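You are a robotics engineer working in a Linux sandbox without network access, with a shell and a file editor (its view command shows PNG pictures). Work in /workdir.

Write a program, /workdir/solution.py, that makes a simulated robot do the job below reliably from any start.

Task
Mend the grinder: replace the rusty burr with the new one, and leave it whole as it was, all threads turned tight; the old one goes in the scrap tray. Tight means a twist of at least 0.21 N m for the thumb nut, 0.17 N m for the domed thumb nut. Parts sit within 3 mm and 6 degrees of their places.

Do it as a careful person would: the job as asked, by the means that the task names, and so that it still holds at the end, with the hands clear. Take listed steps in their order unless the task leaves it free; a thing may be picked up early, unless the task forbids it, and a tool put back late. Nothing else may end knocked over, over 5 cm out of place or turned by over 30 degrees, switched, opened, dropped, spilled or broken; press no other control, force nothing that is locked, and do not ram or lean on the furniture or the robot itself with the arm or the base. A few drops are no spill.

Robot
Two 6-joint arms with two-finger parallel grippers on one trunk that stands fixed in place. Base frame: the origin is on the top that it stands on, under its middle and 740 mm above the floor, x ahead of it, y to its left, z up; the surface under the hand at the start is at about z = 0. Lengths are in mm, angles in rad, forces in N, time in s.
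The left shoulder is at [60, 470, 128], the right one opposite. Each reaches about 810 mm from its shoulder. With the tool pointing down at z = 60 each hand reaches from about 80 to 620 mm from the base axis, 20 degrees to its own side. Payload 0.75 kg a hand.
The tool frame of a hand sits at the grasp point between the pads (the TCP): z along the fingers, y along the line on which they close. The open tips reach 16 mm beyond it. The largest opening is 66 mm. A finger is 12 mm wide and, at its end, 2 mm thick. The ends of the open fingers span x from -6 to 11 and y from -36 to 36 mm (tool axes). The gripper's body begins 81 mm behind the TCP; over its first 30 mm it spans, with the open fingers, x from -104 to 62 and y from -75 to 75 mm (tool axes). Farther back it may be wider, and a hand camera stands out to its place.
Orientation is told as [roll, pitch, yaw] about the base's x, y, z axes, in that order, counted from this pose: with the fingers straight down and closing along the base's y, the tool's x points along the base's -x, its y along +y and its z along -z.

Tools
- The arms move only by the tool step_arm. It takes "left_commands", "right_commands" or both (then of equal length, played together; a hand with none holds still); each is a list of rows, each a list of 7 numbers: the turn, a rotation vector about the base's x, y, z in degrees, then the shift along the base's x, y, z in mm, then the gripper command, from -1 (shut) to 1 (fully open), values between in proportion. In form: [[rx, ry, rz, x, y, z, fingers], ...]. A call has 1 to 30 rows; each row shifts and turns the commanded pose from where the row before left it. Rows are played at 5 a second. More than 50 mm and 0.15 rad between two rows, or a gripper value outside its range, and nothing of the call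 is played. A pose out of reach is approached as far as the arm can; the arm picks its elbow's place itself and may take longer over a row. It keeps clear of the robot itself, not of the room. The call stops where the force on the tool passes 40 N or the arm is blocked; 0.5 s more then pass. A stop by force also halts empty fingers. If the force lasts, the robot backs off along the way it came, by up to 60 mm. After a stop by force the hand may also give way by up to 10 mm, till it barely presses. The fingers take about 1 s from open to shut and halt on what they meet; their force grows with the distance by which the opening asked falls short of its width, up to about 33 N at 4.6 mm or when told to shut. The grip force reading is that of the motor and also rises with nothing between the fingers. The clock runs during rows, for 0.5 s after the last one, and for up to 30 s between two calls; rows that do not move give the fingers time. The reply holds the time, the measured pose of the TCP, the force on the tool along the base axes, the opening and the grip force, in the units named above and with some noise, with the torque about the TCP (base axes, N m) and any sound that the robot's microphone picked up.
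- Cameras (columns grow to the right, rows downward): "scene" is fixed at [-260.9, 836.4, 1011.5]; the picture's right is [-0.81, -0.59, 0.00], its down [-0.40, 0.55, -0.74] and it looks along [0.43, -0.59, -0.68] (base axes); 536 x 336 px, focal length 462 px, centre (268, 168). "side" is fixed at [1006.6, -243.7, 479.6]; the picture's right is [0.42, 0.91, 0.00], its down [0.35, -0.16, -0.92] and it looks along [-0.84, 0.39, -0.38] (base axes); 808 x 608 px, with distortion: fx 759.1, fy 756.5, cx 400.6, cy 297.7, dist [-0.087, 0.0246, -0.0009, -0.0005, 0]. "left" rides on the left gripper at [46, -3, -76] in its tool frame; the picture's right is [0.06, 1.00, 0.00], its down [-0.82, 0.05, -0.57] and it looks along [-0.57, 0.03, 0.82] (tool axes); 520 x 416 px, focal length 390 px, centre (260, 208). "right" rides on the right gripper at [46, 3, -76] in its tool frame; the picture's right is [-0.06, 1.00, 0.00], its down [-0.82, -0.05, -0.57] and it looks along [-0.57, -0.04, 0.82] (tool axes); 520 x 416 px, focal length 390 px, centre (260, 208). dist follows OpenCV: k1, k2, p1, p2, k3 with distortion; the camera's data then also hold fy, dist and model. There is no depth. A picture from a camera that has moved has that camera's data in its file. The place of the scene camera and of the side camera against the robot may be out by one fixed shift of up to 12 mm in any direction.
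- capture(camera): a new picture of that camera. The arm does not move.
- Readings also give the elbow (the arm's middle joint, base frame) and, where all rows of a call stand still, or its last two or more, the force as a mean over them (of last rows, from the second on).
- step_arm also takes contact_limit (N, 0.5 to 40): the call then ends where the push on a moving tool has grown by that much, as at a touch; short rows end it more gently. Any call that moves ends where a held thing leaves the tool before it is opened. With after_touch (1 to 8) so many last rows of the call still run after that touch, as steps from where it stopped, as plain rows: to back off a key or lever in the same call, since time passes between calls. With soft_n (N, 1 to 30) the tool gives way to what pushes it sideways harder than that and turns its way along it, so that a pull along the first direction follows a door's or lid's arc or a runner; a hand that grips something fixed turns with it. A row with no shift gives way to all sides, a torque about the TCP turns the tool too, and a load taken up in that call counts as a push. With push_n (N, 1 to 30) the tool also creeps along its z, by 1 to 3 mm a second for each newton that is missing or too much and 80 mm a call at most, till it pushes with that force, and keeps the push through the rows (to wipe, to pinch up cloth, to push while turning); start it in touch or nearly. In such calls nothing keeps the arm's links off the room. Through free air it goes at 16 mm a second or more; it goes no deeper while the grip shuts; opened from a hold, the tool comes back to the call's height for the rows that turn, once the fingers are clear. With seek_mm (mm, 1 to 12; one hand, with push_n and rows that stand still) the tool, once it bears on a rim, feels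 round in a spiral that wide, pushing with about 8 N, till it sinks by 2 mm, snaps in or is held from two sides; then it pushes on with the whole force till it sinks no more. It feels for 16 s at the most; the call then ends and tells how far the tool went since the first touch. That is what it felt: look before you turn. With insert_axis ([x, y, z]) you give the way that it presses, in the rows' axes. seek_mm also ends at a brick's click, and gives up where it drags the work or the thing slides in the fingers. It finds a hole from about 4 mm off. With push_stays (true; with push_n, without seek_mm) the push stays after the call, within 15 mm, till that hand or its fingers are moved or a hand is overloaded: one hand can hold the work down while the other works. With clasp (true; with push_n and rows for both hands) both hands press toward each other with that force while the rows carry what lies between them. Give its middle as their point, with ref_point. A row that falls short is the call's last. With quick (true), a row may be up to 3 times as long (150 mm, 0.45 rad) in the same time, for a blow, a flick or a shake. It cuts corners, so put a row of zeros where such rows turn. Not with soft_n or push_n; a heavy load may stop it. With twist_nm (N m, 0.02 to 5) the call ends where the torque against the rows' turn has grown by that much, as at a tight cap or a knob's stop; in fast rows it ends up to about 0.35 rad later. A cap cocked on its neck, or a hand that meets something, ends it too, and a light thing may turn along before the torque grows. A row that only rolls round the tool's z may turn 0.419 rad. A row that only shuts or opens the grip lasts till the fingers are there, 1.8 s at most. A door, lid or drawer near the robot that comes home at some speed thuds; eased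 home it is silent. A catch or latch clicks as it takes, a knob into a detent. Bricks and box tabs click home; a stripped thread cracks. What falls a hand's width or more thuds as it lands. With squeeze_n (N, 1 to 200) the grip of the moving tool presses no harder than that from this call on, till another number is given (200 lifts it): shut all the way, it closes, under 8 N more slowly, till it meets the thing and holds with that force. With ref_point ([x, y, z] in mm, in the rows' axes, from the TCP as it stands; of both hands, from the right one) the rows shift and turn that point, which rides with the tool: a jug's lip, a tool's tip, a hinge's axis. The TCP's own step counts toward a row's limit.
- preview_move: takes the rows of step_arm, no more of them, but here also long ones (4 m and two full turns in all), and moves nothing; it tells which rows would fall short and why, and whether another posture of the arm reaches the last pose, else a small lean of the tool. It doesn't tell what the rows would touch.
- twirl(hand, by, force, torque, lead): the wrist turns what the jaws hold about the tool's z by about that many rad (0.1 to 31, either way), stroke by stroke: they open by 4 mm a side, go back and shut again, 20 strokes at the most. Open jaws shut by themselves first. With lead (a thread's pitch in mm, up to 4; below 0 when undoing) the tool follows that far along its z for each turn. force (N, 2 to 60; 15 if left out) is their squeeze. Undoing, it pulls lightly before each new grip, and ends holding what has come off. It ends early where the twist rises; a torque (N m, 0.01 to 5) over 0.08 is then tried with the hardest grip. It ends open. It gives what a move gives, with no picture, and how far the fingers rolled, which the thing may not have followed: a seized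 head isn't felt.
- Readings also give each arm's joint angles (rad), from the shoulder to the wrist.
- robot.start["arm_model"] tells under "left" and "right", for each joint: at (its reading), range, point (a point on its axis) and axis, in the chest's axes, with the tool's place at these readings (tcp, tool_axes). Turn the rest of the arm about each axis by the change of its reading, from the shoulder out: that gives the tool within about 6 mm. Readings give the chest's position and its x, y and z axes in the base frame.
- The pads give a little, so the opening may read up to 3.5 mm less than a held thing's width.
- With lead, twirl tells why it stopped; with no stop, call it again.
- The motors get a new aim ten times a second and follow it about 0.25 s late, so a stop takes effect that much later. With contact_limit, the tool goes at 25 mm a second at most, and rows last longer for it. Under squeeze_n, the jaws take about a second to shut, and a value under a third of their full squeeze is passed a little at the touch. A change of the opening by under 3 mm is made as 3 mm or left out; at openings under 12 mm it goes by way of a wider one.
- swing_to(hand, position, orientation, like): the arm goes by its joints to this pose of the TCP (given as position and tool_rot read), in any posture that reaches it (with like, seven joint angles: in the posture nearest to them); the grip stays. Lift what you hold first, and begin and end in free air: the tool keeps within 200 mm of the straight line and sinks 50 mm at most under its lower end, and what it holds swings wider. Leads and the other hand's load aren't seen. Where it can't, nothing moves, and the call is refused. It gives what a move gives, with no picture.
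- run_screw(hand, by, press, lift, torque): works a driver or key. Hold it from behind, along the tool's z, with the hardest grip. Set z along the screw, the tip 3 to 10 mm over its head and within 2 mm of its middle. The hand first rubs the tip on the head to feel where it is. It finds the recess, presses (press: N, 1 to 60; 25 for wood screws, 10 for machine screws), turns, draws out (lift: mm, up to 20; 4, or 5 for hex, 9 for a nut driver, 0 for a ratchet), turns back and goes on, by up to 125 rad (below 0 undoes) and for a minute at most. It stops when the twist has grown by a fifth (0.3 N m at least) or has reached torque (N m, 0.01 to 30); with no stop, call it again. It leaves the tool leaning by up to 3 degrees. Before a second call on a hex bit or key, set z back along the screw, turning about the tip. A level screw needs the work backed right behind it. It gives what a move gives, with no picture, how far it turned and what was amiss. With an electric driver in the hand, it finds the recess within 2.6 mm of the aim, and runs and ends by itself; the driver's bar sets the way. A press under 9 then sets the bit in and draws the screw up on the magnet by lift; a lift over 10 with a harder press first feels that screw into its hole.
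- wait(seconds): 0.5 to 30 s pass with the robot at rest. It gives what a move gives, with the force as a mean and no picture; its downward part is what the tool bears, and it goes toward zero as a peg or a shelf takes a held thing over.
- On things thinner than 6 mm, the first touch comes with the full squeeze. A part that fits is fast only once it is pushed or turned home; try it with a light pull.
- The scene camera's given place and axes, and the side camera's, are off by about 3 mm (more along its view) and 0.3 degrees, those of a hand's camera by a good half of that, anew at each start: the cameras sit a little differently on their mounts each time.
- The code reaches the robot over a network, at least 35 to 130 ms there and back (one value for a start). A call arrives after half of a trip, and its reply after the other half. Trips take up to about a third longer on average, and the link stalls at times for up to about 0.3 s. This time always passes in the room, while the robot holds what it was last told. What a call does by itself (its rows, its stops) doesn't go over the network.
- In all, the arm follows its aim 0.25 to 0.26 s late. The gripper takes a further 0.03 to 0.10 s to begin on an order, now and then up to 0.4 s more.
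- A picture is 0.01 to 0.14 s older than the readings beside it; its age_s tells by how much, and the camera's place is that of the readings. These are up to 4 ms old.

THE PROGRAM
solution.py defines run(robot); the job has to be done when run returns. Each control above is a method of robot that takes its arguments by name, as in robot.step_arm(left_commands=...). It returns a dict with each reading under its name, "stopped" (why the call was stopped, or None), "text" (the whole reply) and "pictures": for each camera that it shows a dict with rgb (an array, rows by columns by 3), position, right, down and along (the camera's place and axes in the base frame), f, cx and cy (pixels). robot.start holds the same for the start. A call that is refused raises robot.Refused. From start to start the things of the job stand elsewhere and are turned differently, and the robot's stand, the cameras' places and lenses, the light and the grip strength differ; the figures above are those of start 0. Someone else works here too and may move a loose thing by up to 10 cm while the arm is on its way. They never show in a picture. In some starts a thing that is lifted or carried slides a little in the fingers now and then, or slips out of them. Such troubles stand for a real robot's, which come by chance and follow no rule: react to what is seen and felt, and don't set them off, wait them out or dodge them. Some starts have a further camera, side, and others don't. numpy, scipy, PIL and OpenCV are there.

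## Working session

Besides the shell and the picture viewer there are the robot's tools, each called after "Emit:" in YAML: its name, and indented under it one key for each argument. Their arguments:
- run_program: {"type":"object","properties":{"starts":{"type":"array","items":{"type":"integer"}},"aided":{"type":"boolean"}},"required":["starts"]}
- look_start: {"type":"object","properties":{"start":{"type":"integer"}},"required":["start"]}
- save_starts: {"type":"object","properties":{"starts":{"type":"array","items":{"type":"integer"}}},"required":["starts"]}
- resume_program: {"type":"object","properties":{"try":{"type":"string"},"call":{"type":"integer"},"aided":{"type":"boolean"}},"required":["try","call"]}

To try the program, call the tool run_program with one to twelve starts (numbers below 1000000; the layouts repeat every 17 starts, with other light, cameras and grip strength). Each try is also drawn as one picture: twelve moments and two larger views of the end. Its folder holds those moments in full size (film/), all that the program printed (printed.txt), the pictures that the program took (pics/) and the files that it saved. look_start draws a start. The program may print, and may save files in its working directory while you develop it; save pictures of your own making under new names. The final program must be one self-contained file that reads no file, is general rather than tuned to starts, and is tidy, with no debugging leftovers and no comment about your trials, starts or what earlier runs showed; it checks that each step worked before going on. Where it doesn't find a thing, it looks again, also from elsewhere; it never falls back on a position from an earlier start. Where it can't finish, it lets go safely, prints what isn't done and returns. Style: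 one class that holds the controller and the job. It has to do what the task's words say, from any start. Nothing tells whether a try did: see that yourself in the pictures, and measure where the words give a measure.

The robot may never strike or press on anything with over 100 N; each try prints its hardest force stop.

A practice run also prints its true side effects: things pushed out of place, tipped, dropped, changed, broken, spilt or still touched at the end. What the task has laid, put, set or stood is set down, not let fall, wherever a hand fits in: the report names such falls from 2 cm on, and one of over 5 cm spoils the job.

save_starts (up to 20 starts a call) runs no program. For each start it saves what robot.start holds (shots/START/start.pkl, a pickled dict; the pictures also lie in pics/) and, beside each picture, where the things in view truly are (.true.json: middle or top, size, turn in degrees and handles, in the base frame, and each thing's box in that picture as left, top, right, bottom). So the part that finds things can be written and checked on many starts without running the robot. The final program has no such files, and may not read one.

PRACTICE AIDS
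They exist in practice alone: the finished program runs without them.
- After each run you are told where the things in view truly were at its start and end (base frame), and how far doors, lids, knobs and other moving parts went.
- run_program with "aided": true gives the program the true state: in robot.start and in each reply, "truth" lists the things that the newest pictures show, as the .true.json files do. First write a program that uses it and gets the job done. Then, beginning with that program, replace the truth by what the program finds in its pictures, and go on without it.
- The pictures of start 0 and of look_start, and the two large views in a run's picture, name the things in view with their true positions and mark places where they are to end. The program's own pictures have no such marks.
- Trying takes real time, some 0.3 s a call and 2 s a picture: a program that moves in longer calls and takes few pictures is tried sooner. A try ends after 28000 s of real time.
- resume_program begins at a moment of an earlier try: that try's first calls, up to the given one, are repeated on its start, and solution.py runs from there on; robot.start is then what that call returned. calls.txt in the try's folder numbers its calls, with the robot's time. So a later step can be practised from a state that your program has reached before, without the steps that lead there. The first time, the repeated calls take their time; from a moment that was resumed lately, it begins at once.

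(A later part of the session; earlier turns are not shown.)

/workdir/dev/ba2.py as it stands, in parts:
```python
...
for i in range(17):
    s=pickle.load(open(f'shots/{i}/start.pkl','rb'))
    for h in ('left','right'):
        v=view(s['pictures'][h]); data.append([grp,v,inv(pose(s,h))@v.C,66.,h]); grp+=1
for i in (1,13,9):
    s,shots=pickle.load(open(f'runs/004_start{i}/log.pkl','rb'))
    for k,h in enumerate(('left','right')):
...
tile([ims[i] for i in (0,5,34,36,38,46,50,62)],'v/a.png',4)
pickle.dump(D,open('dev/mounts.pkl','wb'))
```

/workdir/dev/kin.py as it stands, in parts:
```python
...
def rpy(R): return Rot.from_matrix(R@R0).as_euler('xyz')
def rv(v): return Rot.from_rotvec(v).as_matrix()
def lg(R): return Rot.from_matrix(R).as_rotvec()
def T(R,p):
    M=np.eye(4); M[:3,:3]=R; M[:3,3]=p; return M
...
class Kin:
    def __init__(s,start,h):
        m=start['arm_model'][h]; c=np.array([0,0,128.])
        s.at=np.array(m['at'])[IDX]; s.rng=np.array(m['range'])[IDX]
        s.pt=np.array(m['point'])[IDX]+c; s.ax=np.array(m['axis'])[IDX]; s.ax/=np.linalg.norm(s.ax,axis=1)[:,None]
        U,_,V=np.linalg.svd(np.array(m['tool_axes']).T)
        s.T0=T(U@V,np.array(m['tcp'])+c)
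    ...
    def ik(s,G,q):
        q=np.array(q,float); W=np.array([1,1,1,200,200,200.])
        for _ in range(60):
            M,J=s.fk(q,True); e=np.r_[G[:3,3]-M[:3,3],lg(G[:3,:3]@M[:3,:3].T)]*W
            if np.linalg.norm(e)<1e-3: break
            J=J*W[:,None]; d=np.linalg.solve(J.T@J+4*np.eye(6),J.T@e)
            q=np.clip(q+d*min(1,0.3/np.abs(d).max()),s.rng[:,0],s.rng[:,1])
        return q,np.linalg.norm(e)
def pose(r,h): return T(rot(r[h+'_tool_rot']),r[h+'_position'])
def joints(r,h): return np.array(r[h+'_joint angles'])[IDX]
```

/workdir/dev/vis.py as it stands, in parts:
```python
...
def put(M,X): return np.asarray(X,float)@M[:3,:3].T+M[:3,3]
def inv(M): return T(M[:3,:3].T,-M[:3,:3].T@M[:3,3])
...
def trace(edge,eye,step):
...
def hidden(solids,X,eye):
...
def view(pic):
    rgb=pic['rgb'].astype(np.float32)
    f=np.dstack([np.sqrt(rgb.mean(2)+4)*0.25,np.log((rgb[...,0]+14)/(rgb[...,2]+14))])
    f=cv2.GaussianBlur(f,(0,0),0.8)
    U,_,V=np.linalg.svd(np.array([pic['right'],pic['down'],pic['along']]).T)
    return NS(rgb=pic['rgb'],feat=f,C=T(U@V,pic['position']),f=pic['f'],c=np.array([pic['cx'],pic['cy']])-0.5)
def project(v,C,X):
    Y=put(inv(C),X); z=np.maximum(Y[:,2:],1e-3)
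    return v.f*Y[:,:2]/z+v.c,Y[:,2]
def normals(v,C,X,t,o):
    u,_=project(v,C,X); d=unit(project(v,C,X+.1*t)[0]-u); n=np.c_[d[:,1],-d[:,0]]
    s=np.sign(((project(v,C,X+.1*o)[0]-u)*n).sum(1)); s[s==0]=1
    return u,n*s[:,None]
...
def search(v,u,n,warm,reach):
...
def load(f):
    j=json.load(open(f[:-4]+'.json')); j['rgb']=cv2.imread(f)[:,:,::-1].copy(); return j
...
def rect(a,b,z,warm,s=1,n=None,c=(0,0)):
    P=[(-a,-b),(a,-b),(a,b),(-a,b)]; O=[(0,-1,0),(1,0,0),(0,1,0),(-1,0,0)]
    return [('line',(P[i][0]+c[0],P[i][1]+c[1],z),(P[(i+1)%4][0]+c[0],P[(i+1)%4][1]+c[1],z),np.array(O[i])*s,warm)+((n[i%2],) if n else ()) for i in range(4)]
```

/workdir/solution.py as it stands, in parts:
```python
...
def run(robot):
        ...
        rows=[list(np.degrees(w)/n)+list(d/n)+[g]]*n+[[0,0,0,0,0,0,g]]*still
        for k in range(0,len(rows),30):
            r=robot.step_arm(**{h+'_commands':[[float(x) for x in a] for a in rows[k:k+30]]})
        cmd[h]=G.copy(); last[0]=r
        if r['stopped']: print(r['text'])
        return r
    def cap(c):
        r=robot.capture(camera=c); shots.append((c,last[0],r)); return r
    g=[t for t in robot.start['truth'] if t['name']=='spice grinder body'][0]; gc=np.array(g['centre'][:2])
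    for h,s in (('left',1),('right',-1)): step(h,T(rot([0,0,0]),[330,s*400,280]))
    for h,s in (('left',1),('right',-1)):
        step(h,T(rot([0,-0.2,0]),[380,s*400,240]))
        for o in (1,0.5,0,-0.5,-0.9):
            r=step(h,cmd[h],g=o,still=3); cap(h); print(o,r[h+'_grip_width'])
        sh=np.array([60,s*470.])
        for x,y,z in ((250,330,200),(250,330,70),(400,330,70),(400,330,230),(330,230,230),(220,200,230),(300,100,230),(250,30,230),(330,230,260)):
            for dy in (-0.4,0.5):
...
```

View /workdir/v/a.png

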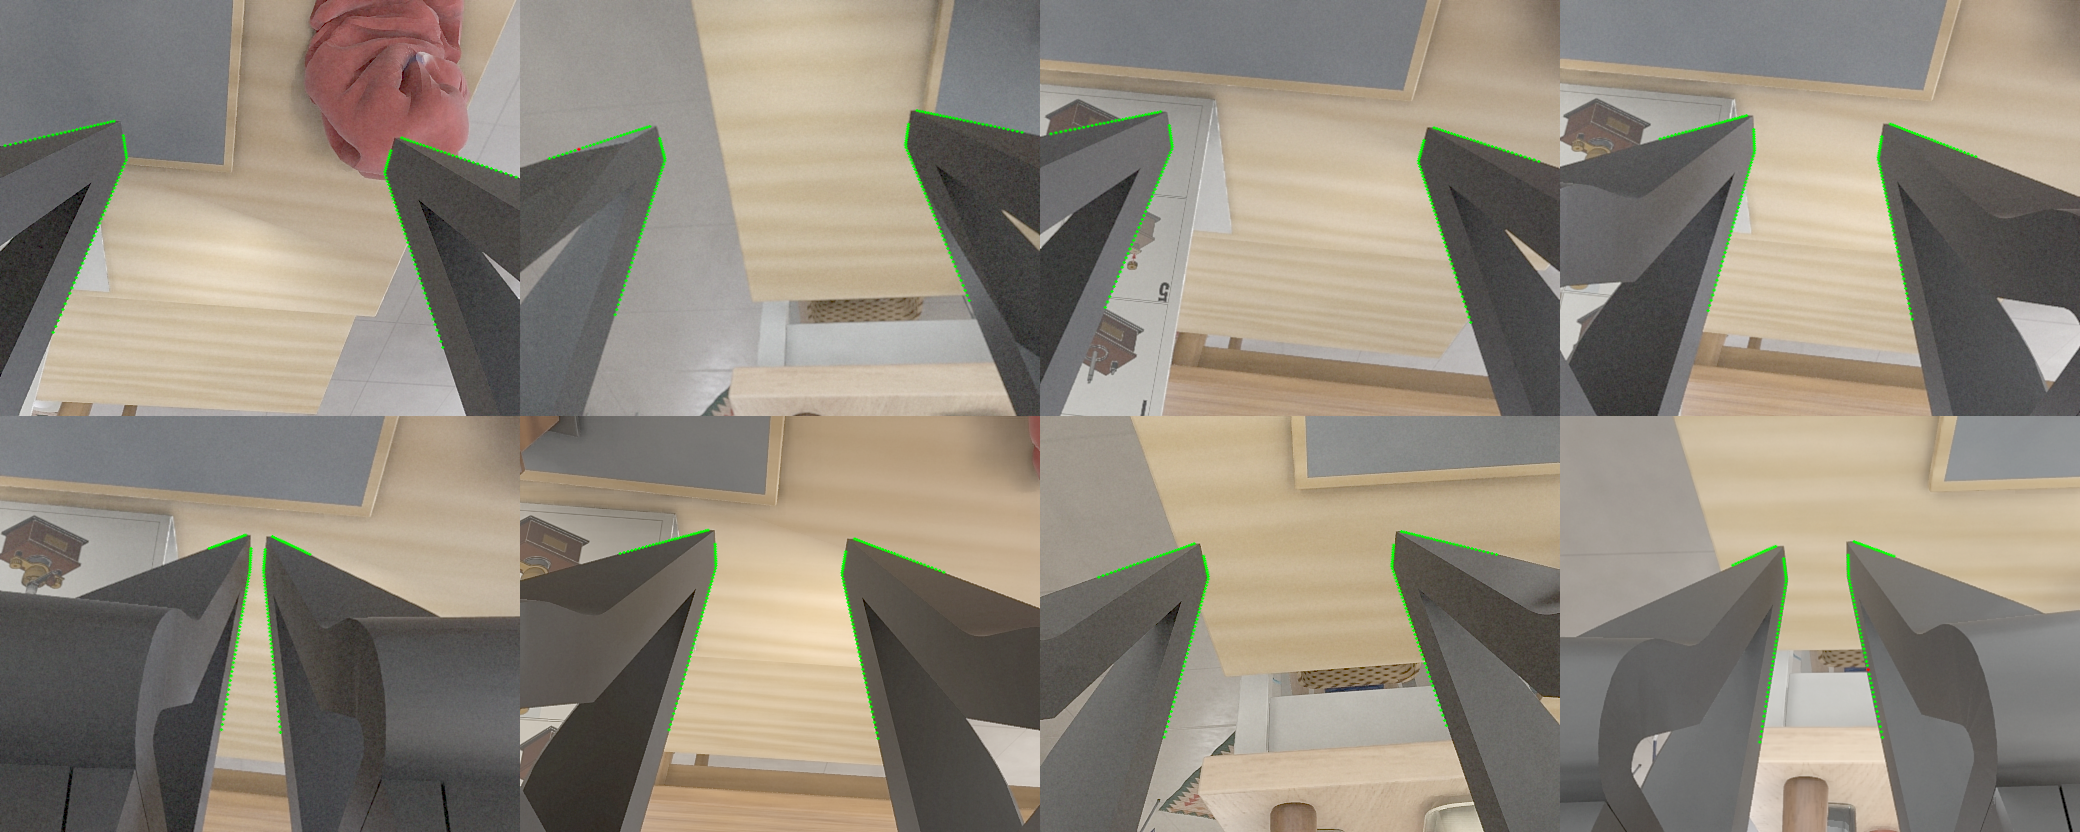

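```bash
cd /workdir; cat > dev/ba3.py <<'EOF'
from vis import *
import glob,pickle
np.set_printoptions(precision=1,suppress=True,linewidth=200)
MD=pickle.load(open('dev/mounts.pkl','rb'))
e=rect(83.6,55.6,89,1)
for c in ((64,0),(-64,0)): e+=[('circle',(*c,131),14.1,0),('circle',(*c,131),-3,0,12)]
e+=[('circle',(0,0,150),29,0),('circle',(0,0,150),-26.7,0),('circle',(0,0,90.3),31.7,-1)]+rect(76.7,13.2,114,1)+rect(78,50,15,1)
sol=[('box',(-82,-54,80),(82,54,88.5)),('box',(-77,-49,12),(77,49,88.5)),('cyl',(0,0),27,90,149.5),('cyl',(64,0),12.5,114,130.5),('cyl',(-64,0),12.5,114,130.5),('cyl',(0,0),15,150,187),('box',(-9,-78,154),(9,0,161)),('cyl',(0,-70),12,160,190),('box',(-76,-12,110),(76,12,113))]
fing=np.zeros((416,520),np.uint8)
cv2.fillPoly(fing,[np.array([(0,115),(145,100),(150,160),(50,416),(0,416)]),np.array([(520,120),(375,100),(370,160),(470,416),(520,416)])],1)
def pts(es,M,C,step):
    eye=put(inv(M),C[:3,3]); out=[]
    for k in es:
        X,t,o=trace(k,eye,step); w=k[{'line':4,'circle':3,'flank':4}[k[0]]]
        out.append((put(M,X),t@M[:3,:3].T,o@M[:3,:3].T,np.full(len(X),w)))
    return [np.concatenate(a) for a in zip(*out)]
res={}
for i in (1,13,9):
    s,shots=pickle.load(open(f'runs/004_start{i}/log.pkl','rb'))
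    tr={t['name']:t for t in s['truth']}
    g=tr['spice grinder body']; b=tr['grey work board']
    G=T(rv([0,0,np.radians(g['yaw'])]),[*g['centre'][:2],0]); B0=T(rv([0,0,np.radians(b['yaw'])]),[*b['centre'][:2],0])
    items=[]
    for k,h in enumerate(('left','right')):
        sh=[a for a in shots if a[0]==h]; Ms=np.array([inv(pose(r,h))@view(p['pictures'][h]).C for c,r,p in sh]); M=Ms.mean(0)
        print(i,h,np.round(M[:3,3],2).tolist(),Ms.std(0)[:3,3].round(2).tolist())
        U,_,V=np.linalg.svd(M[:3,:3]); M[:3,:3]=U@V; d=MD[2*i+k]
        M0=np.array([46.5,-2.9,-75.9]) if k==0 else np.array([46.7,2.56,-75.6])
        Mt=T(rv(d[3:]/200)@M[:3,:3],M0+d[:3])
        for c,r,p in sh[5:]:
            v=view(p['pictures'][h]); items.append(NS(h=h,k=k,v=v,F=v.C@inv(M),Mt=Mt,q=joints(r,h),d=np.zeros(6)))
    bp=np.array([0,0,0,392,147.])
    def cam(it,d): return T(rv(d[3:]/200)@it.F[:3,:3],it.F[:3,3]+d[:3])@it.Mt
    def allpts(bp,C):
        B=B0@T(rv([0,0,bp[2]/200]),[bp[0],bp[1],0])
        a=pts(e,G,C,3.5); c=pts(rect(bp[3],bp[4],12,1,s=-1,n=(130,50)),B,C,0)
        return [np.concatenate(x) for x in zip(a,c)]
    def vis(it,C):
        X,t,o,w=allpts(bp,C); u,nn=normals(it.v,C,X,t,o); z=project(it.v,C,X)[1]
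        ok=(z>20)&(u>3).all(1)&(u<[516,412]).all(1)
        ok[ok]&=fing[u[ok,1].astype(int),u[ok,0].astype(int)]==0
        ok&=~hidden(sol,put(inv(G),X),put(inv(G),C[:3,3]))
        return X,u,nn,w,ok
    # common tilt by grid
    for k in (0,1):
        best=[]
        for a in np.arange(-6,6.1,1.5):
            for b_ in np.arange(-6,6.1,1.5):
                sc=0
                for it in [x for x in items if x.k==k][::3]:
                    X,u,nn,w,ok=vis(it,cam(it,np.r_[0,0,0,np.radians([a,b_,0])*200]))
                    if ok.sum()<5: continue
                    off,st=search(it.v,u[ok],nn[ok],w[ok],12); sc+=(st*np.exp(-off**2/72)).max(1).sum()
                best.append((sc,a,b_))
        _,a,b_=max(best); print('tilt',a,b_)
        for it in items:
            if it.k==k: it.d[3:5]=np.radians([a,b_])*200
    D0=np.array([it.d for it in items])
    for sig,free in [(14,0)]*4+[(8,0)]*4+[(4,0)]*4+[(2,1)]*4+[(1.2,1)]*4:
        n=5; H=np.zeros((n+6*len(items),)*2); g=np.zeros(len(H))
        for j,it in enumerate(items):
            v=it.v; C=cam(it,it.d); X,u,nn,w,ok=vis(it,C); it.n=ok.sum(); it.fr=0
            if ok.sum()<3: continue
            off,st=search(v,u[ok],nn[ok],w[ok],int(2.5*sig+1))
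            k=st*np.exp(-off**2/2/sig**2); r=(k*off).sum(1)/(k.sum(1)+1e-9); wt=k.sum(1)/(k.sum(1)+0.15)
            J=np.zeros((ok.sum(),len(H)))
            for a in range(6):
                d=it.d.copy(); d[a]+=.01; J[:,n+6*j+a]=((project(v,cam(it,d),X[ok])[0]-u[ok])*nn[ok]).sum(1)/.01
            if free:
              for a in range(n):
                q=bp.copy(); q[a]+=.01; J[:,a]=((project(v,C,allpts(q,C)[0][ok])[0]-u[ok])*nn[ok]).sum(1)/.01
            H+=J.T@(J*wt[:,None]); g+=J.T@(wt*r); it.fr=wt.mean(); it.rms=np.sqrt((wt*r*r).sum()/wt.sum())
        D=np.array([it.d for it in items])
        H[:n,:n]+=np.eye(n); H[n:,n:]+=np.eye(6*len(items))*sig**2*.05; g[n:]+=sig**2*.05*(D0-D).ravel()
        d=np.linalg.solve(H,g); bp+=d[:n]
        for j,it in enumerate(items): it.d+=d[n+6*j:n+6*j+6]
    print('board',bp); sd=np.sqrt(np.diag(np.linalg.inv(H)))[n:].reshape(-1,6)
    for it,sd_ in zip(items,sd):
        K=Kin(s,it.h); q0,_=K.ik(it.F,it.q); q1,_=K.ik(cam(it,it.d)@inv(it.Mt),it.q); it.q=q0; it.sd=sd_
        print(it.h[0],it.F[:3,3].round(0),'%.1f'%rpy(it.F[:3,:3])[2],'n',it.n,'%.2f'%it.fr,'pos',it.d[:3],'deg',np.degrees(it.d[3:]/200),'dq',(q1-q0)*1000,'sd %.1f'%sd_.max())
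        it.v=None
    res[i]=(s,items)
pickle.dump(res,open('dev/sweep.pkl','wb'))
EOF
time python3 dev/ba3.py | sed 's/  */ /g'
```

```text
1 left [46.12, -2.94, -75.84] [0.21, 0.36, 0.13]
1 right [47.56, 2.5, -75.61] [0.37, 0.95, 0.19]
tilt -3.0 3.0
tilt -1.5 -1.5
board [ 3.5 -1.8 1.2 390. 145.7]
l [252. 331. 203.] -1.5 n 319 0.80 pos [-6. -0.9 5.5] deg [-3. 2.1 0.1] dq [-35.8 -15. -4.3 63. 23.3 -37.2] sd 0.6
l [250. 332. 203.] -0.6 n 235 0.81 pos [-7.2 -0.9 4.3] deg [-3.3 1.9 0.2] dq [-35.4 -22.4 5.1 65.5 14.6 -36.5] sd 0.8
l [249. 331. 79.] -1.5 n 71 0.83 pos [-6.2 -8.4 3.8] deg [-2.4 1.7 1.5] dq [ 1.2 -8.8 -5.1 58.7 13.3 -2.9] sd 2.5
l [248. 332. 75.] -0.6 n 29 0.84 pos [-5.4 -1.4 4. ] deg [-3.5 1.9 1.2] dq [-41.8 -24.9 9.8 80.7 11.6 -61.6] sd 3.3
l [395. 332. 73.] -2.0 n 66 0.62 pos [ 0.8 -2.9 1.1] deg [-3.6 1.2 0.7] dq [-29.7 1.4 -4.2 73.9 0.6 -51.7] sd 2.7
l [398. 332. 74.] -1.1 n 56 0.80 pos [-0.2 -1.5 0.2] deg [-4.2 2.2 0.8] dq [-39.8 7.6 -7.5 89.8 13.8 -67.2] sd 3.1
l [400. 330. 224.] -2.0 n 442 0.74 pos [-4.3 2.2 2.5] deg [-3.7 1.2 0.1] dq [-37.2 -19.3 17.5 65.5 -1.1 -36.3] sd 0.3
l [402. 330. 225.] -1.1 n 319 0.82 pos [-3.2 1.9 3.3] deg [-3.7 1.3 -0.1] dq [-37.9 -14. 8.7 66.5 5. -38.3] sd 0.5
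l [332. 231. 225.] -1.6 n 395 0.80 pos [-4.9 0.3 3. ] deg [-3.2 2.3 -0. ] dq [-29. -16.9 12.8 67.3 -0. -29.8] sd 0.2
l [331. 230. 226.] -0.7 n 269 0.79 pos [-5.2 -1.4 3.2] deg [-3. 2.1 0.2] dq [-22.4 -14.2 8.6 62.8 0.8 -19. ] sd 0.5
l [220. 200. 229.] -1.1 n 383 0.79 pos [-4.3 -0.3 5.8] deg [-2.4 3.9 -0. ] dq [-37.9 -6.2 -9.6 78.4 19. -37.7] sd 0.4
l [220. 199. 230.] -0.2 n 305 0.79 pos [-8.6 0.3 3.1] deg [-2.6 2.7 -0.1] dq [-17.2 -25.1 17.3 63.1 -6. -19.8] sd 0.5
l [300. 99. 232.] -1.0 n 350 0.80 pos [-2.6 1. 2.6] deg [-2.8 3.2 -0.6] dq [-29.1 -15. 15.9 73.1 -8.5 -32.2] sd 0.2
l [301. 99. 225.] -0.1 n 264 0.76 pos [-4.1 0.5 3.6] deg [-2.5 2.8 -0.4] dq [-22.1 -16.8 14.3 64.9 -6.3 -23.3] sd 0.5
l [249. 31. 232.] -0.3 n 296 0.72 pos [-3.6 -0.1 4.9] deg [-1.9 3.4 -0.5] dq [-21.1 -8.1 -2. 68.6 4.3 -16.4] sd 0.5
l [250. 31. 231.] 0.5 n 277 0.73 pos [-5.8 1.5 4.9] deg [-2.4 2.8 -1.1] dq [-15.8 -30.1 32.6 62.6 -20.3 -23.3] sd 0.5
l [333. 227. 258.] -1.6 n 409 0.83 pos [-4.8 0.3 2.9] deg [-3.2 2.3 -0.4] dq [-29.1 -16.4 13.1 68.1 -1.1 -29.2] sd 0.3
l [331. 229. 257.] -0.7 n 316 0.78 pos [-4.2 -0.1 3. ] deg [-3.2 2.3 -0.4] dq [-29.2 -13.7 9. 67.4 0.3 -29.5] sd 0.4
r [ 252. -333. 204.] 0.8 n 178 0.78 pos [-4.7 -4.7 -4.3] deg [-1.8 -1.7 -0.2] dq [ 32. -25.3 34.4 -42.8 -15.3 39.7] sd 0.8
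r [ 248. -333. 204.] 1.7 n 185 0.78 pos [ 2.3 -5.7 1.5] deg [-2. -0.2 0.1] dq [ 0.7 6.1 -9.4 -30.8 20. 1.1] sd 1.7
r [ 248. -333. 81.] 0.8 n 62 0.87 pos [-0.3 -5.6 -2.2] deg [-1.6 -0.8 0.3] dq [ 8.1 -4. 12. -36.6 -3. 21.4] sd 2.1
r [ 246. -334. 77.] 1.7 n 43 0.85 pos [-0.3 2. 1. ] deg [-1.5 -2. 0.6] dq [ 44.6 -7.2 2.7 -49.5 -7.4 59.5] sd 3.2
r [ 393. -333. 76.] 1.2 n 52 0.87 pos [-0.1 -2.9 -1.4] deg [-2.2 -1.2 -0.1] dq [ 16.7 -3.7 10.3 -49. -10.7 42.7] sd 2.9
r [ 393. -335. 75.] 2.1 n 31 0.87 pos [-1.8 -4.7 0.8] deg [-1.4 -0.4 0.2] dq [ 3.7 -9.5 10.2 -28. 2.4 13.4] sd 3.5
r [ 398. -331. 224.] 1.2 n 211 0.66 pos [ 2.4 -1.1 7. ] deg [-2.8 0.6 -0.3] dq [ 16.3 25.9 -54.6 -39.6 57.6 21.3] sd 1.3
r [ 397. -333. 225.] 2.1 n 209 0.70 pos [ 5.4 -4.1 1.2] deg [-1.7 0.7 -0.2] dq [ -3.6 27.1 -37.2 -22.8 32.8 -0.4] sd 0.6
r [ 329. -231. 227.] 0.9 n 271 0.68 pos [ 1.7 -3.6 2.2] deg [-1.8 -0.2 -0.1] dq [ 3.7 8.8 -17.6 -25.8 27.4 6.3] sd 0.9
r [ 327. -232. 229.] 1.8 n 301 0.69 pos [9.5 2. 2. ] deg [-2.5 1.1 0.3] dq [ -1.8 57.4 -76.4 -20.5 61.7 -6.4] sd 0.5
r [ 222. -201. 228.] 0.5 n 270 0.71 pos [ 1.6 -4.6 1.4] deg [-1.5 -0.7 0.1] dq [ 3.3 0.4 -4.7 -24. 20.5 1.5] sd 0.8
r [ 218. -202. 228.] 1.4 n 262 0.61 pos [ 3.7 -3.1 4.4] deg [-2.3 -0.4 0.1] dq [ 2.1 17.8 -32.6 -27.3 46. 1.3] sd 0.8
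r [ 295. -103. 233.] 0.6 n 281 0.68 pos [ 1.7 -1.7 0. ] deg [-1.5 -0.5 -0.1] dq [ 4.8 11. -16.3 -22.1 21.9 4.8] sd 0.5
r [ 297. -103. 233.] 1.5 n 346 0.70 pos [ 3.3 -2.4 0.3] deg [-1.6 -0.3 -0.1] dq [ -0.6 15.7 -24. -18.9 28.9 -0.5] sd 0.3
r [248. -35. 233.] 0.0 n 247 0.70 pos [-0.4 -5.4 0.9] deg [-0.4 -0.8 0.7] dq [ 3.2 -22.8 33.3 -16.3 -10.5 -11.6] sd 0.7
r [246. -34. 233.] 0.9 n 310 0.69 pos [ 0.6 -1.1 1.1] deg [-1.7 -0.6 -0.6] dq [ 7. 19.2 -34.7 -21.9 38.2 13.8] sd 0.4
r [ 331. -229. 256.] 0.9 n 323 0.71 pos [ 2.2 -2.4 2.5] deg [-1.9 -0.1 -0.3] dq [ 5.3 15.1 -26.6 -26.2 32. 8.3] sd 0.6
r [ 328. -232. 258.] 1.8 n 400 0.71 pos [ 6.6 -1.2 1.9] deg [-2.1 0.5 -0.1] dq [ -2.5 35.4 -49.6 -22.2 43.6 -3.5] sd 0.4
13 left [46.86, -2.94, -75.82] [0.31, 0.32, 0.11]
13 right [46.24, 3.85, -75.68] [0.93, 0.37, 0.16]
tilt -1.5 0.0
tilt 0.0 0.0
board [ 0.8 -1.5 -0.2 393. 145.7]
l [252. 330. 201.] -1.3 n 324 0.76 pos [ 3.2 -1.1 3.7] deg [-0.6 1.6 -0.2] dq [-24. 21.3 -28.8 24.2 25. -29.5] sd 0.3
l [251. 332. 201.] -0.4 n 264 0.64 pos [ 4. -9.1 -5.1] deg [-0.6 -0. 1.4] dq [ 13.7 26.1 -4. 8.9 -29.5 37.6] sd 0.5
l [249. 331. 78.] -1.3 n 65 0.87 pos [-1.8 0. -1.1] deg [-0.9 0.3 0.1] dq [ -9.3 -6.1 10.1 18.9 -8.3 -18.2] sd 2.9
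l [250. 333. 75.] -0.4 n 62 0.87 pos [-5.3 0.3 -0.2] deg [-0.7 -0.6 0.4] dq [ 9.6 -25.2 23.5 4.1 -13.2 14.2] sd 1.1
l [397. 333. 233.] -2.2 n 358 0.84 pos [1.2 0.8 1.9] deg [-0.8 0.1 -0.4] dq [-10.2 1.4 -8.1 12.8 4.4 -16.2] sd 0.3
l [400. 331. 233.] -1.3 n 337 0.84 pos [0.4 0.5 1.9] deg [-0.8 0.1 -0.3] dq [ -9. -2.2 -3.5 13.5 1.5 -13.1] sd 0.4
l [332. 232. 226.] -1.4 n 389 0.80 pos [-0.1 0.2 1.6] deg [-1. 0.5 -0.3] dq [-10.6 -4. -0.2 18.8 -0.4 -15.9] sd 0.2
l [333. 231. 225.] -0.5 n 265 0.76 pos [ 0.3 -0.4 1.1] deg [-1. 0.7 -0.4] dq [-11.3 -0.2 -3.1 21. 0.7 -19.2] sd 0.4
l [224. 201. 229.] -0.6 n 328 0.70 pos [-2.9 -1.4 4.4] deg [-0.7 0.9 0.3] dq [ -2.8 -2.1 -12.2 20.3 12.9 2.3] sd 0.4
l [221. 201. 229.] 0.3 n 272 0.79 pos [-5.7 0.8 3.1] deg [-1.2 0.3 -0.7] dq [ 4.9 -21.8 12.6 14.8 -6.2 -7.9] sd 0.4
l [299. 103. 232.] 0.4 n 367 0.73 pos [ 0.4 -1.6 -0.1] deg [-0.1 0.9 0. ] dq [ -5.2 11. -15.7 14.2 10.9 -3.1] sd 0.2
l [300. 104. 231.] 1.3 n 342 0.77 pos [-0. -0.2 1.8] deg [-1. 0.7 -0.1] dq [-8.4 -4.7 0.6 19.3 -3.6 -8.3] sd 0.2
l [251. 34. 230.] 0.5 n 375 0.68 pos [-2.8 0. 4.4] deg [-1.3 0.9 -0.5] dq [ -4.2 -15. 9.2 23.2 -8.8 -9.5] sd 0.4
l [250. 33. 231.] 1.3 n 279 0.67 pos [-0.4 -0.8 4. ] deg [-0.9 1.2 -0.4] dq [ -9.4 0.4 -14.2 26.4 6.9 -10.7] sd 0.4
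l [334. 227. 253.] -1.4 n 440 0.83 pos [-0.1 0.8 1.6] deg [-1.2 0.5 -0.4] dq [-12.9 -6.8 3.5 21.1 -3.9 -18.1] sd 0.2
l [334. 229. 255.] -0.5 n 301 0.77 pos [-0.2 -0.7 1.7] deg [-0.8 0.5 -0.2] dq [-7. -0.4 -5. 16.3 2.6 -9.4] sd 0.3
r [ 253. -330. 198.] 0.9 n 118 0.87 pos [-6.3 -3.9 0.5] deg [ 0.3 1. -1.6] dq [-10.7 -18.1 12.8 14.9 16.1 15.7] sd 1.5
r [ 250. -328. 198.] 1.8 n 114 0.87 pos [-2. -6.1 3.9] deg [ 0.1 2. -1.4] dq [-33.9 -0.2 -12.1 20.9 40.2 -11.5] sd 3.1
r [ 248. -329. 74.] 0.9 n 16 0.87 pos [-1.8 -4.8 -2. ] deg [-0.2 0.7 -1.7] dq [-16. -1.5 9.4 5.1 4.9 10.2] sd 3.5
r [ 249. -329. 73.] 1.8 n 31 0.87 pos [-4.2 0.2 2.7] deg [-0.8 0.7 -1.2] dq [13.9 -4.6 -6.4 -3.5 29.1 37.4] sd 3.7
r [ 398. -330. 70.] 1.2 n 39 0.87 pos [-2.6 0.1 -1.6] deg [ 1. 0.3 -1.7] dq [ -7.1 -5.6 13.9 21.3 -10.2 11.9] sd 3.7
r [ 397. -329. 70.] 2.1 n 12 0.87 pos [-3. 0.1 2. ] deg [ 0.8 1.1 -1.4] dq [-7.8 -4.2 -1.1 22.8 17.1 5.3] sd 3.7
r [ 398. -329. 220.] 1.2 n 169 0.75 pos [ 3.8 15.8 -1.3] deg [ 0.8 2.9 -1.5] dq [ 16.9 59.6 -69.7 34.3 49.5 43.8] sd 2.7
r [ 399. -329. 223.] 2.1 n 160 0.77 pos [-1.6 -5.2 2. ] deg [ 0.5 1.7 -1.3] dq [-22.3 4.6 -11.7 19.7 31.7 0.1] sd 1.1
r [ 328. -229. 222.] 1.1 n 196 0.63 pos [0.6 4.5 2. ] deg [ 0.4 2.2 -1.4] dq [ -9. 26.7 -38.4 31.2 35. 15.8] sd 2.2
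r [ 329. -229. 222.] 2.0 n 196 0.59 pos [1.1 5.4 2.5] deg [ 0.1 2.3 -1.2] dq [ -6.1 33.6 -48.9 27.7 43.8 15.6] sd 2.1
r [ 222. -197. 224.] 0.8 n 180 0.63 pos [-8. 12.1 -4.8] deg [ 0.1 -0.1 -1.2] dq [ 40. 21.2 -6.9 0.7 -15.8 61.4] sd 1.5
r [ 220. -197. 225.] 1.7 n 222 0.70 pos [ 3.9 6.1 -6.7] deg [ 1.9 3.7 -1.7] dq [-44.9 27.6 -5.5 71.5 -15.4 -18.2] sd 1.5
r [ 297. -100. 229.] 0.9 n 314 0.62 pos [-1.3 -5. 3.8] deg [-0.3 1.7 -1.4] dq [-13.8 -1.5 -10.1 22.4 32.2 13.3] sd 0.7
r [298. -99. 229.] 1.8 n 367 0.67 pos [-1.2 -8.1 3.2] deg [ 0. 1.7 -1.3] dq [-19.8 -15.6 12.9 26.1 18.8 5.9] sd 0.4
r [248. -32. 228.] 0.6 n 311 0.68 pos [ 0.5 -4.2 4. ] deg [-0.6 1.8 -1.2] dq [-15.1 6.2 -23.2 25.5 38.3 11.5] sd 0.5
r [249. -29. 227.] 1.5 n 396 0.71 pos [ 1.4 -5.5 3.3] deg [-0.3 2.1 -1.2] dq [-20.5 -0.6 -9.6 32.6 29.1 6.7] sd 0.4
r [ 331. -225. 253.] 1.1 n 301 0.71 pos [-2.4 -8.8 2.3] deg [ 0.5 1.7 -1.2] dq [-28.4 -14.7 10.8 26.3 19.6 -5. ] sd 1.6
r [ 330. -227. 253.] 2.0 n 289 0.71 pos [ -3.9 -11.1 2.7] deg [ 0.6 1.5 -1.4] dq [-29.6 -25.4 22.7 24.3 15.8 -2.8] sd 1.5
9 left [46.29, -2.62, -75.97] [0.25, 0.31, 0.16]
9 right [47.05, 2.16, -75.64] [0.59, 0.52, 0.26]
tilt 3.0 -3.0
tilt 0.0 -3.0
board [ -0.4 -0.1 -1.1 392.5 145.4]
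l [252. 330. 203.] -1.8 n 225 0.70 pos [ 4. 15.3 2.3] deg [ 2.7 -1.1 1.4] dq [-21.1 -10.9 1.7 -49.9 20.9 6.4] sd 1.3
l [251. 331. 203.] -0.9 n 155 0.85 pos [ 5.3 11.3 1.7] deg [ 3.2 -0.7 1. ] dq [ -8.1 7. -10.5 -52.1 25.5 14.4] sd 1.1
l [249. 332. 78.] -1.8 n 39 0.83 pos [0.8 1.5 2.1] deg [ 2.4 -2.6 0.1] dq [ 44.2 -12.7 3.8 -69.7 -1.5 81.9] sd 3.0
l [249. 332. 76.] -0.9 n 17 0.60 pos [ 1.1 -3.9 -5. ] deg [ 3.1 -2.4 -1.4] dq [ 67. 21.2 0.4 -78.9 -21.2 85.2] sd 3.0
l [396. 332. 74.] -2.2 n 2 0.00 pos [0. 0. 0.] deg [ 3. -3. 0.] dq [ 37.5 -15.5 22.7 -77.6 -32.7 75.3] sd 3.7
l [397. 333. 74.] -1.4 n 25 0.87 pos [-1.6 0. -1.2] deg [ 3.1 -2.7 -0.1] dq [ 38.7 -15.7 26.8 -76.3 -32.8 73.7] sd 3.7
l [401. 331. 223.] -2.2 n 241 0.70 pos [ 4.7 10.6 0.8] deg [3.2 0.4 2.1] dq [ -6.5 20.7 -27. -46.3 34.7 29.1] sd 1.4
l [401. 331. 225.] -1.4 n 165 0.76 pos [0.4 6.3 2.3] deg [ 3.9 -0.6 1.5] dq [ 18.8 4.3 -11.9 -64.5 24.2 44.2] sd 2.3
l [331. 233. 226.] -2.1 n 433 0.70 pos [5.4 6.2 2.1] deg [ 3.2 -0.8 1.6] dq [ 4.8 17.9 -27.7 -50.1 36.4 31.5] sd 0.4
l [331. 230. 227.] -1.2 n 297 0.77 pos [5.1 8.3 2.3] deg [ 3. -0.8 1.4] dq [ -0.3 10.9 -20.4 -47.8 33.4 23. ] sd 0.5
l [222. 200. 229.] -1.5 n 494 0.76 pos [6.9 6.2 2.4] deg [ 2.6 -1.6 1.4] dq [ 0.1 9.7 -17.6 -46.1 31.1 25.7] sd 0.3
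l [221. 199. 229.] -0.6 n 244 0.80 pos [6.5 5.7 3.4] deg [ 2.6 -1.7 1.6] dq [ 3.4 10.3 -21.6 -48. 34.9 31.4] sd 0.4
l [299. 102. 233.] -2.0 n 427 0.77 pos [4. 3.4 1.4] deg [ 2.5 -1.7 1.8] dq [ 10. 14.9 -26.2 -48.5 32.4 35.6] sd 0.2
l [301. 100. 229.] -1.1 n 365 0.81 pos [3.9 3.7 1.1] deg [ 2.4 -1.6 2. ] dq [ 8.7 12.3 -21.6 -46.1 28.9 37.5] sd 0.2
l [251. 33. 232.] -0.4 n 307 0.82 pos [3.8 2.7 2.7] deg [ 2.6 -2.1 2.4] dq [ 11.8 24.1 -47.8 -52.1 50.9 41.9] sd 0.3
l [251. 32. 232.] 0.5 n 294 0.80 pos [4. 3.4 2.6] deg [ 2.2 -2.2 2.4] dq [ 10.2 16.4 -34.1 -51. 40.1 40.8] sd 0.2
l [335. 227. 256.] -2.1 n 484 0.72 pos [4.9 5.3 1.9] deg [ 3.3 -0.9 1.9] dq [ 7.8 19.5 -29.8 -51.7 36.6 34.3] sd 0.4
l [333. 229. 257.] -1.2 n 319 0.78 pos [4.8 7.6 2.6] deg [ 3.2 -0.8 1.8] dq [ 3.1 14. -25.3 -50.6 37. 27.9] sd 0.4
r [ 252. -331. 203.] 1.0 n 189 0.69 pos [-4.1 0.5 -2.2] deg [-1.8 -4.2 0.4] dq [ 71.6 -36. 36.5 -70.4 -38.4 71.9] sd 0.8
r [ 248. -333. 203.] 1.9 n 215 0.60 pos [-2.9 -5.8 8.1] deg [-0.8 -4.6 0.3] dq [ 37.4 -60.1 19.5 -57.9 -15.6 36.3] sd 2.2
r [ 249. -332. 79.] 1.0 n 40 0.48 pos [-0.2 5.1 2.7] deg [-1.1 -1.4 -1.9] dq [ 44.3 -0.7 -9.7 -36.1 2.9 96.2] sd 2.6
r [ 247. -334. 75.] 1.9 n 58 0.84 pos [-0.6 8. 3.7] deg [-0.2 -4.4 1.3] dq [ 70.7 -32.8 16. -57.6 -41.3 77.9] sd 3.2
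r [ 396. -334. 75.] 1.5 n 37 0.87 pos [-0.5 -0.6 -0.6] deg [-1.8 -2.5 1.9] dq [ 23.9 -17.6 26.8 -51.3 -37.3 16.3] sd 2.9
r [ 397. -334. 74.] 2.2 n 37 0.87 pos [-1.7 -2.2 -0.4] deg [-0.3 -3.2 1.5] dq [ 10.2 -35.3 50.1 -28.9 -64.2 -1.6] sd 3.3
r [ 400. -331. 222.] 1.5 n 221 0.68 pos [-3.3 -0.7 0.2] deg [-2.7 -3.3 0.3] dq [ 36.9 -34.9 42.6 -64.3 -42.8 33.3] sd 1.4
r [ 400. -333. 227.] 2.2 n 233 0.72 pos [ 4.1 0. -0.8] deg [-2.7 -1.7 0.5] dq [ 25.1 6.4 -4.9 -54.3 -10.7 16.2] sd 0.7
r [ 332. -231. 226.] 1.3 n 327 0.69 pos [-0.3 -0.1 1.2] deg [-1.3 -3.3 0.5] dq [ 30.3 -20. 20.5 -54. -28.6 22.4] sd 0.7
r [ 329. -232. 228.] 2.2 n 316 0.68 pos [2.5 4.7 1.5] deg [-2. -2.9 0.5] dq [ 37.1 7. -13.3 -58. -7.9 27.2] sd 0.6
r [ 221. -201. 229.] 0.9 n 372 0.72 pos [-1.5 2.2 0.2] deg [-0.1 -3.9 0.9] dq [ 45.1 -17.9 18.6 -58.9 -33. 30.4] sd 0.6
r [ 219. -203. 231.] 1.7 n 306 0.68 pos [-1.8 2.6 2.7] deg [-0.8 -4. 0.4] dq [ 52.1 -9.9 1.8 -66.9 -13.1 45.2] sd 0.7
r [ 298. -102. 232.] 1.2 n 400 0.75 pos [-1.8 6.4 -0.7] deg [-0.5 -3.6 -0. ] dq [ 37.2 -3.5 7.9 -57.6 -30.2 31.6] sd 0.2
r [ 298. -103. 233.] 2.1 n 374 0.76 pos [ 0.2 8.4 -0.8] deg [-1. -3.3 0.1] dq [ 35.6 15.6 -20.3 -57.2 -11.1 26.4] sd 0.3
r [250. -34. 232.] 0.5 n 350 0.74 pos [-3.2 8.2 0.2] deg [-0.1 -3.5 -0.4] dq [ 36.7 9.2 -14.5 -58.1 -16. 33.5] sd 0.3
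r [248. -32. 232.] 1.4 n 442 0.78 pos [-2. 8. -1.5] deg [ 0.2 -3.3 -0.4] dq [ 31.5 5.5 -3.5 -52.1 -27.5 28.3] sd 0.2
r [ 332. -227. 257.] 1.3 n 384 0.71 pos [-0.7 1.5 1.5] deg [-1.5 -3.3 0.1] dq [ 35.5 -15.1 13.7 -57.4 -23.7 28.7] sd 0.5
r [ 329. -231. 257.] 2.2 n 354 0.70 pos [0.8 3.6 1.7] deg [-1.8 -3.2 0.1] dq [ 38.2 -2.9 -2.1 -59. -15. 30.1] sd 0.5
real	0m26.396s
user	0m37.191s
sys	0m0.156s
```

```bash
cd /workdir; python3 - <<'EOF'
import pickle,numpy as np
np.set_printoptions(precision=2,suppress=True)
for i in (0,1,5,9):
    s=pickle.load(open(f'shots/{i}/start.pkl','rb'))
    for h in ('left','right'):
        m=s['arm_model'][h]; P=np.array(m['point']); 
        print(np.linalg.norm(P[3]-P[1]),np.linalg.norm(P[5]-P[3]),np.linalg.norm(np.array(m['tcp'])-P[5]), np.array(m['tcp'])+[0,0,128]-s[h+'_position'])
s,shots=pickle.load(open('runs/004_start13/log.pkl','rb'))
import sys; sys.path.insert(0,'dev')
from vis import *
for c,r,p in shots[-14:]:
    v=view(p['pictures'][c]); F=pose(r,c); print(r[c+'_tool_rot'][2],(inv(F)@v.C)[:3,3], v.C[:3,3]-put(F,[46.3,2.8,-75.7]), np.degrees(lg((inv(F)@v.C)[:3,:3]@np.array([[-0.0599, -0.8165, -0.5742], [0.9982, -0.049, -0.0343], [-0.0001, -0.5752, 0.818]]).T)))
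print(shots[-1][1]['text'])
EOF
```

```text
305.9089080102114 299.94314461244153 199.80585577004496 [-0.1 -0.2  0. ]
305.9368725734118 300.00014999996245 199.71544757479325 [-0.1 -0.1 -0.1]
305.88221589363445 299.9844329294438 199.7152723253783 [-0.1  0.   0.2]
305.89890486891255 299.9866330355405 199.8101348780887 [ 0.   0.1 -0.2]
305.91531507918984 299.9545632258326 199.71684956457733 [-0.1  0.   0.2]
305.87741008449774 300.00499995833405 199.71514714713055 [-0.1  0.1 -0.1]
305.9405988096382 299.9859330035327 199.81361314985523 [-0.1  0.   0. ]
305.8243613579533 300.07595705087743 199.71026513426898 [ 0.  -0.1 -0.1]
1.239 [ 45.96   4.09 -75.81] [-1.11  0.74  0.12] [ 0.03 -0.01  0.03]
2.129 [ 45.13   3.35 -75.46] [-1.09  0.7  -0.22] [0.07 0.09 0.02]
1.235 [ 45.89   3.96 -75.59] [-0.96  0.77 -0.08] [0.07 0.06 0.05]
2.122 [ 45.     3.2  -75.78] [-1.02  0.9   0.11] [ 0.    0.1  -0.08]
1.075 [ 46.38   4.68 -75.94] [-1.68  0.83  0.27] [0.1  0.06 0.04]
1.969 [ 45.17   3.62 -75.32] [-1.21  0.72 -0.35] [0.07 0.11 0.05]
0.789 [ 46.57   4.45 -75.67] [-1.36  0.97 -0.03] [ 0.09  0.01 -0.03]
1.682 [ 45.52   4.11 -75.74] [-1.39  0.63  0.06] [ 0.1   0.06 -0.01]
0.921 [ 46.3    4.06 -75.66] [-1.01  0.76 -0.04] [ 0.12 -0.03 -0.05]
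1.812 [ 45.46   3.83 -75.77] [-1.2   0.57  0.08] [0.04 0.05 0.07]
0.63 [ 46.85   4.12 -75.72] [-1.23  0.74  0.02] [0.1  0.01 0.04]
1.526 [ 45.69   3.63 -75.48] [-0.81  0.65 -0.21] [-0.02  0.13 -0.1 ]
1.077 [ 46.29   4.1  -75.9 ] [-1.14  0.63  0.21] [0.05 0.04 0.01]
1.969 [ 45.11   3.42 -75.63] [-1.04  0.85 -0.05] [0.04 0.12 0.04]
clock: 112.5
left_position: [330.0, 399.8, 279.3]
left_tool_rot: [-0.009, 0.005, 0.003]
left_force: [1.0, -0.7, 0.7]
left_wrist_torque: [0.0, -0.02, 0.04]
left_grip_width: 65.5
left_gripper_force: 0.1
left_joint angles: [0.248, -0.251, 0.0, 1.669, 0.01, 1.728, 0.251]
left_elbow: [44.0, 474.0, 433.1]
right_position: [330.4, -227.9, 253.4]
right_tool_rot: [0.031, 0.0, 1.969]
right_force: [2.5, 3.6, -0.6]
right_wrist_torque: [0.07, -0.05, -0.01]
right_grip_width: 65.5
right_gripper_force: 0.1
right_joint angles: [0.726, 0.035, 0.0, 1.443, 0.009, 1.691, -1.243]
right_elbow: [113.2, -423.2, 425.8]
right joints allow a turn about the tool's z of: [4.189, -1.745]
chest position: [0.0, 0.1, 127.9]
chest axes: [[1.0, 0.0, 0.0], [0.0, 1.0, 0.0], [0.0, 0.0, 1.0]]
```

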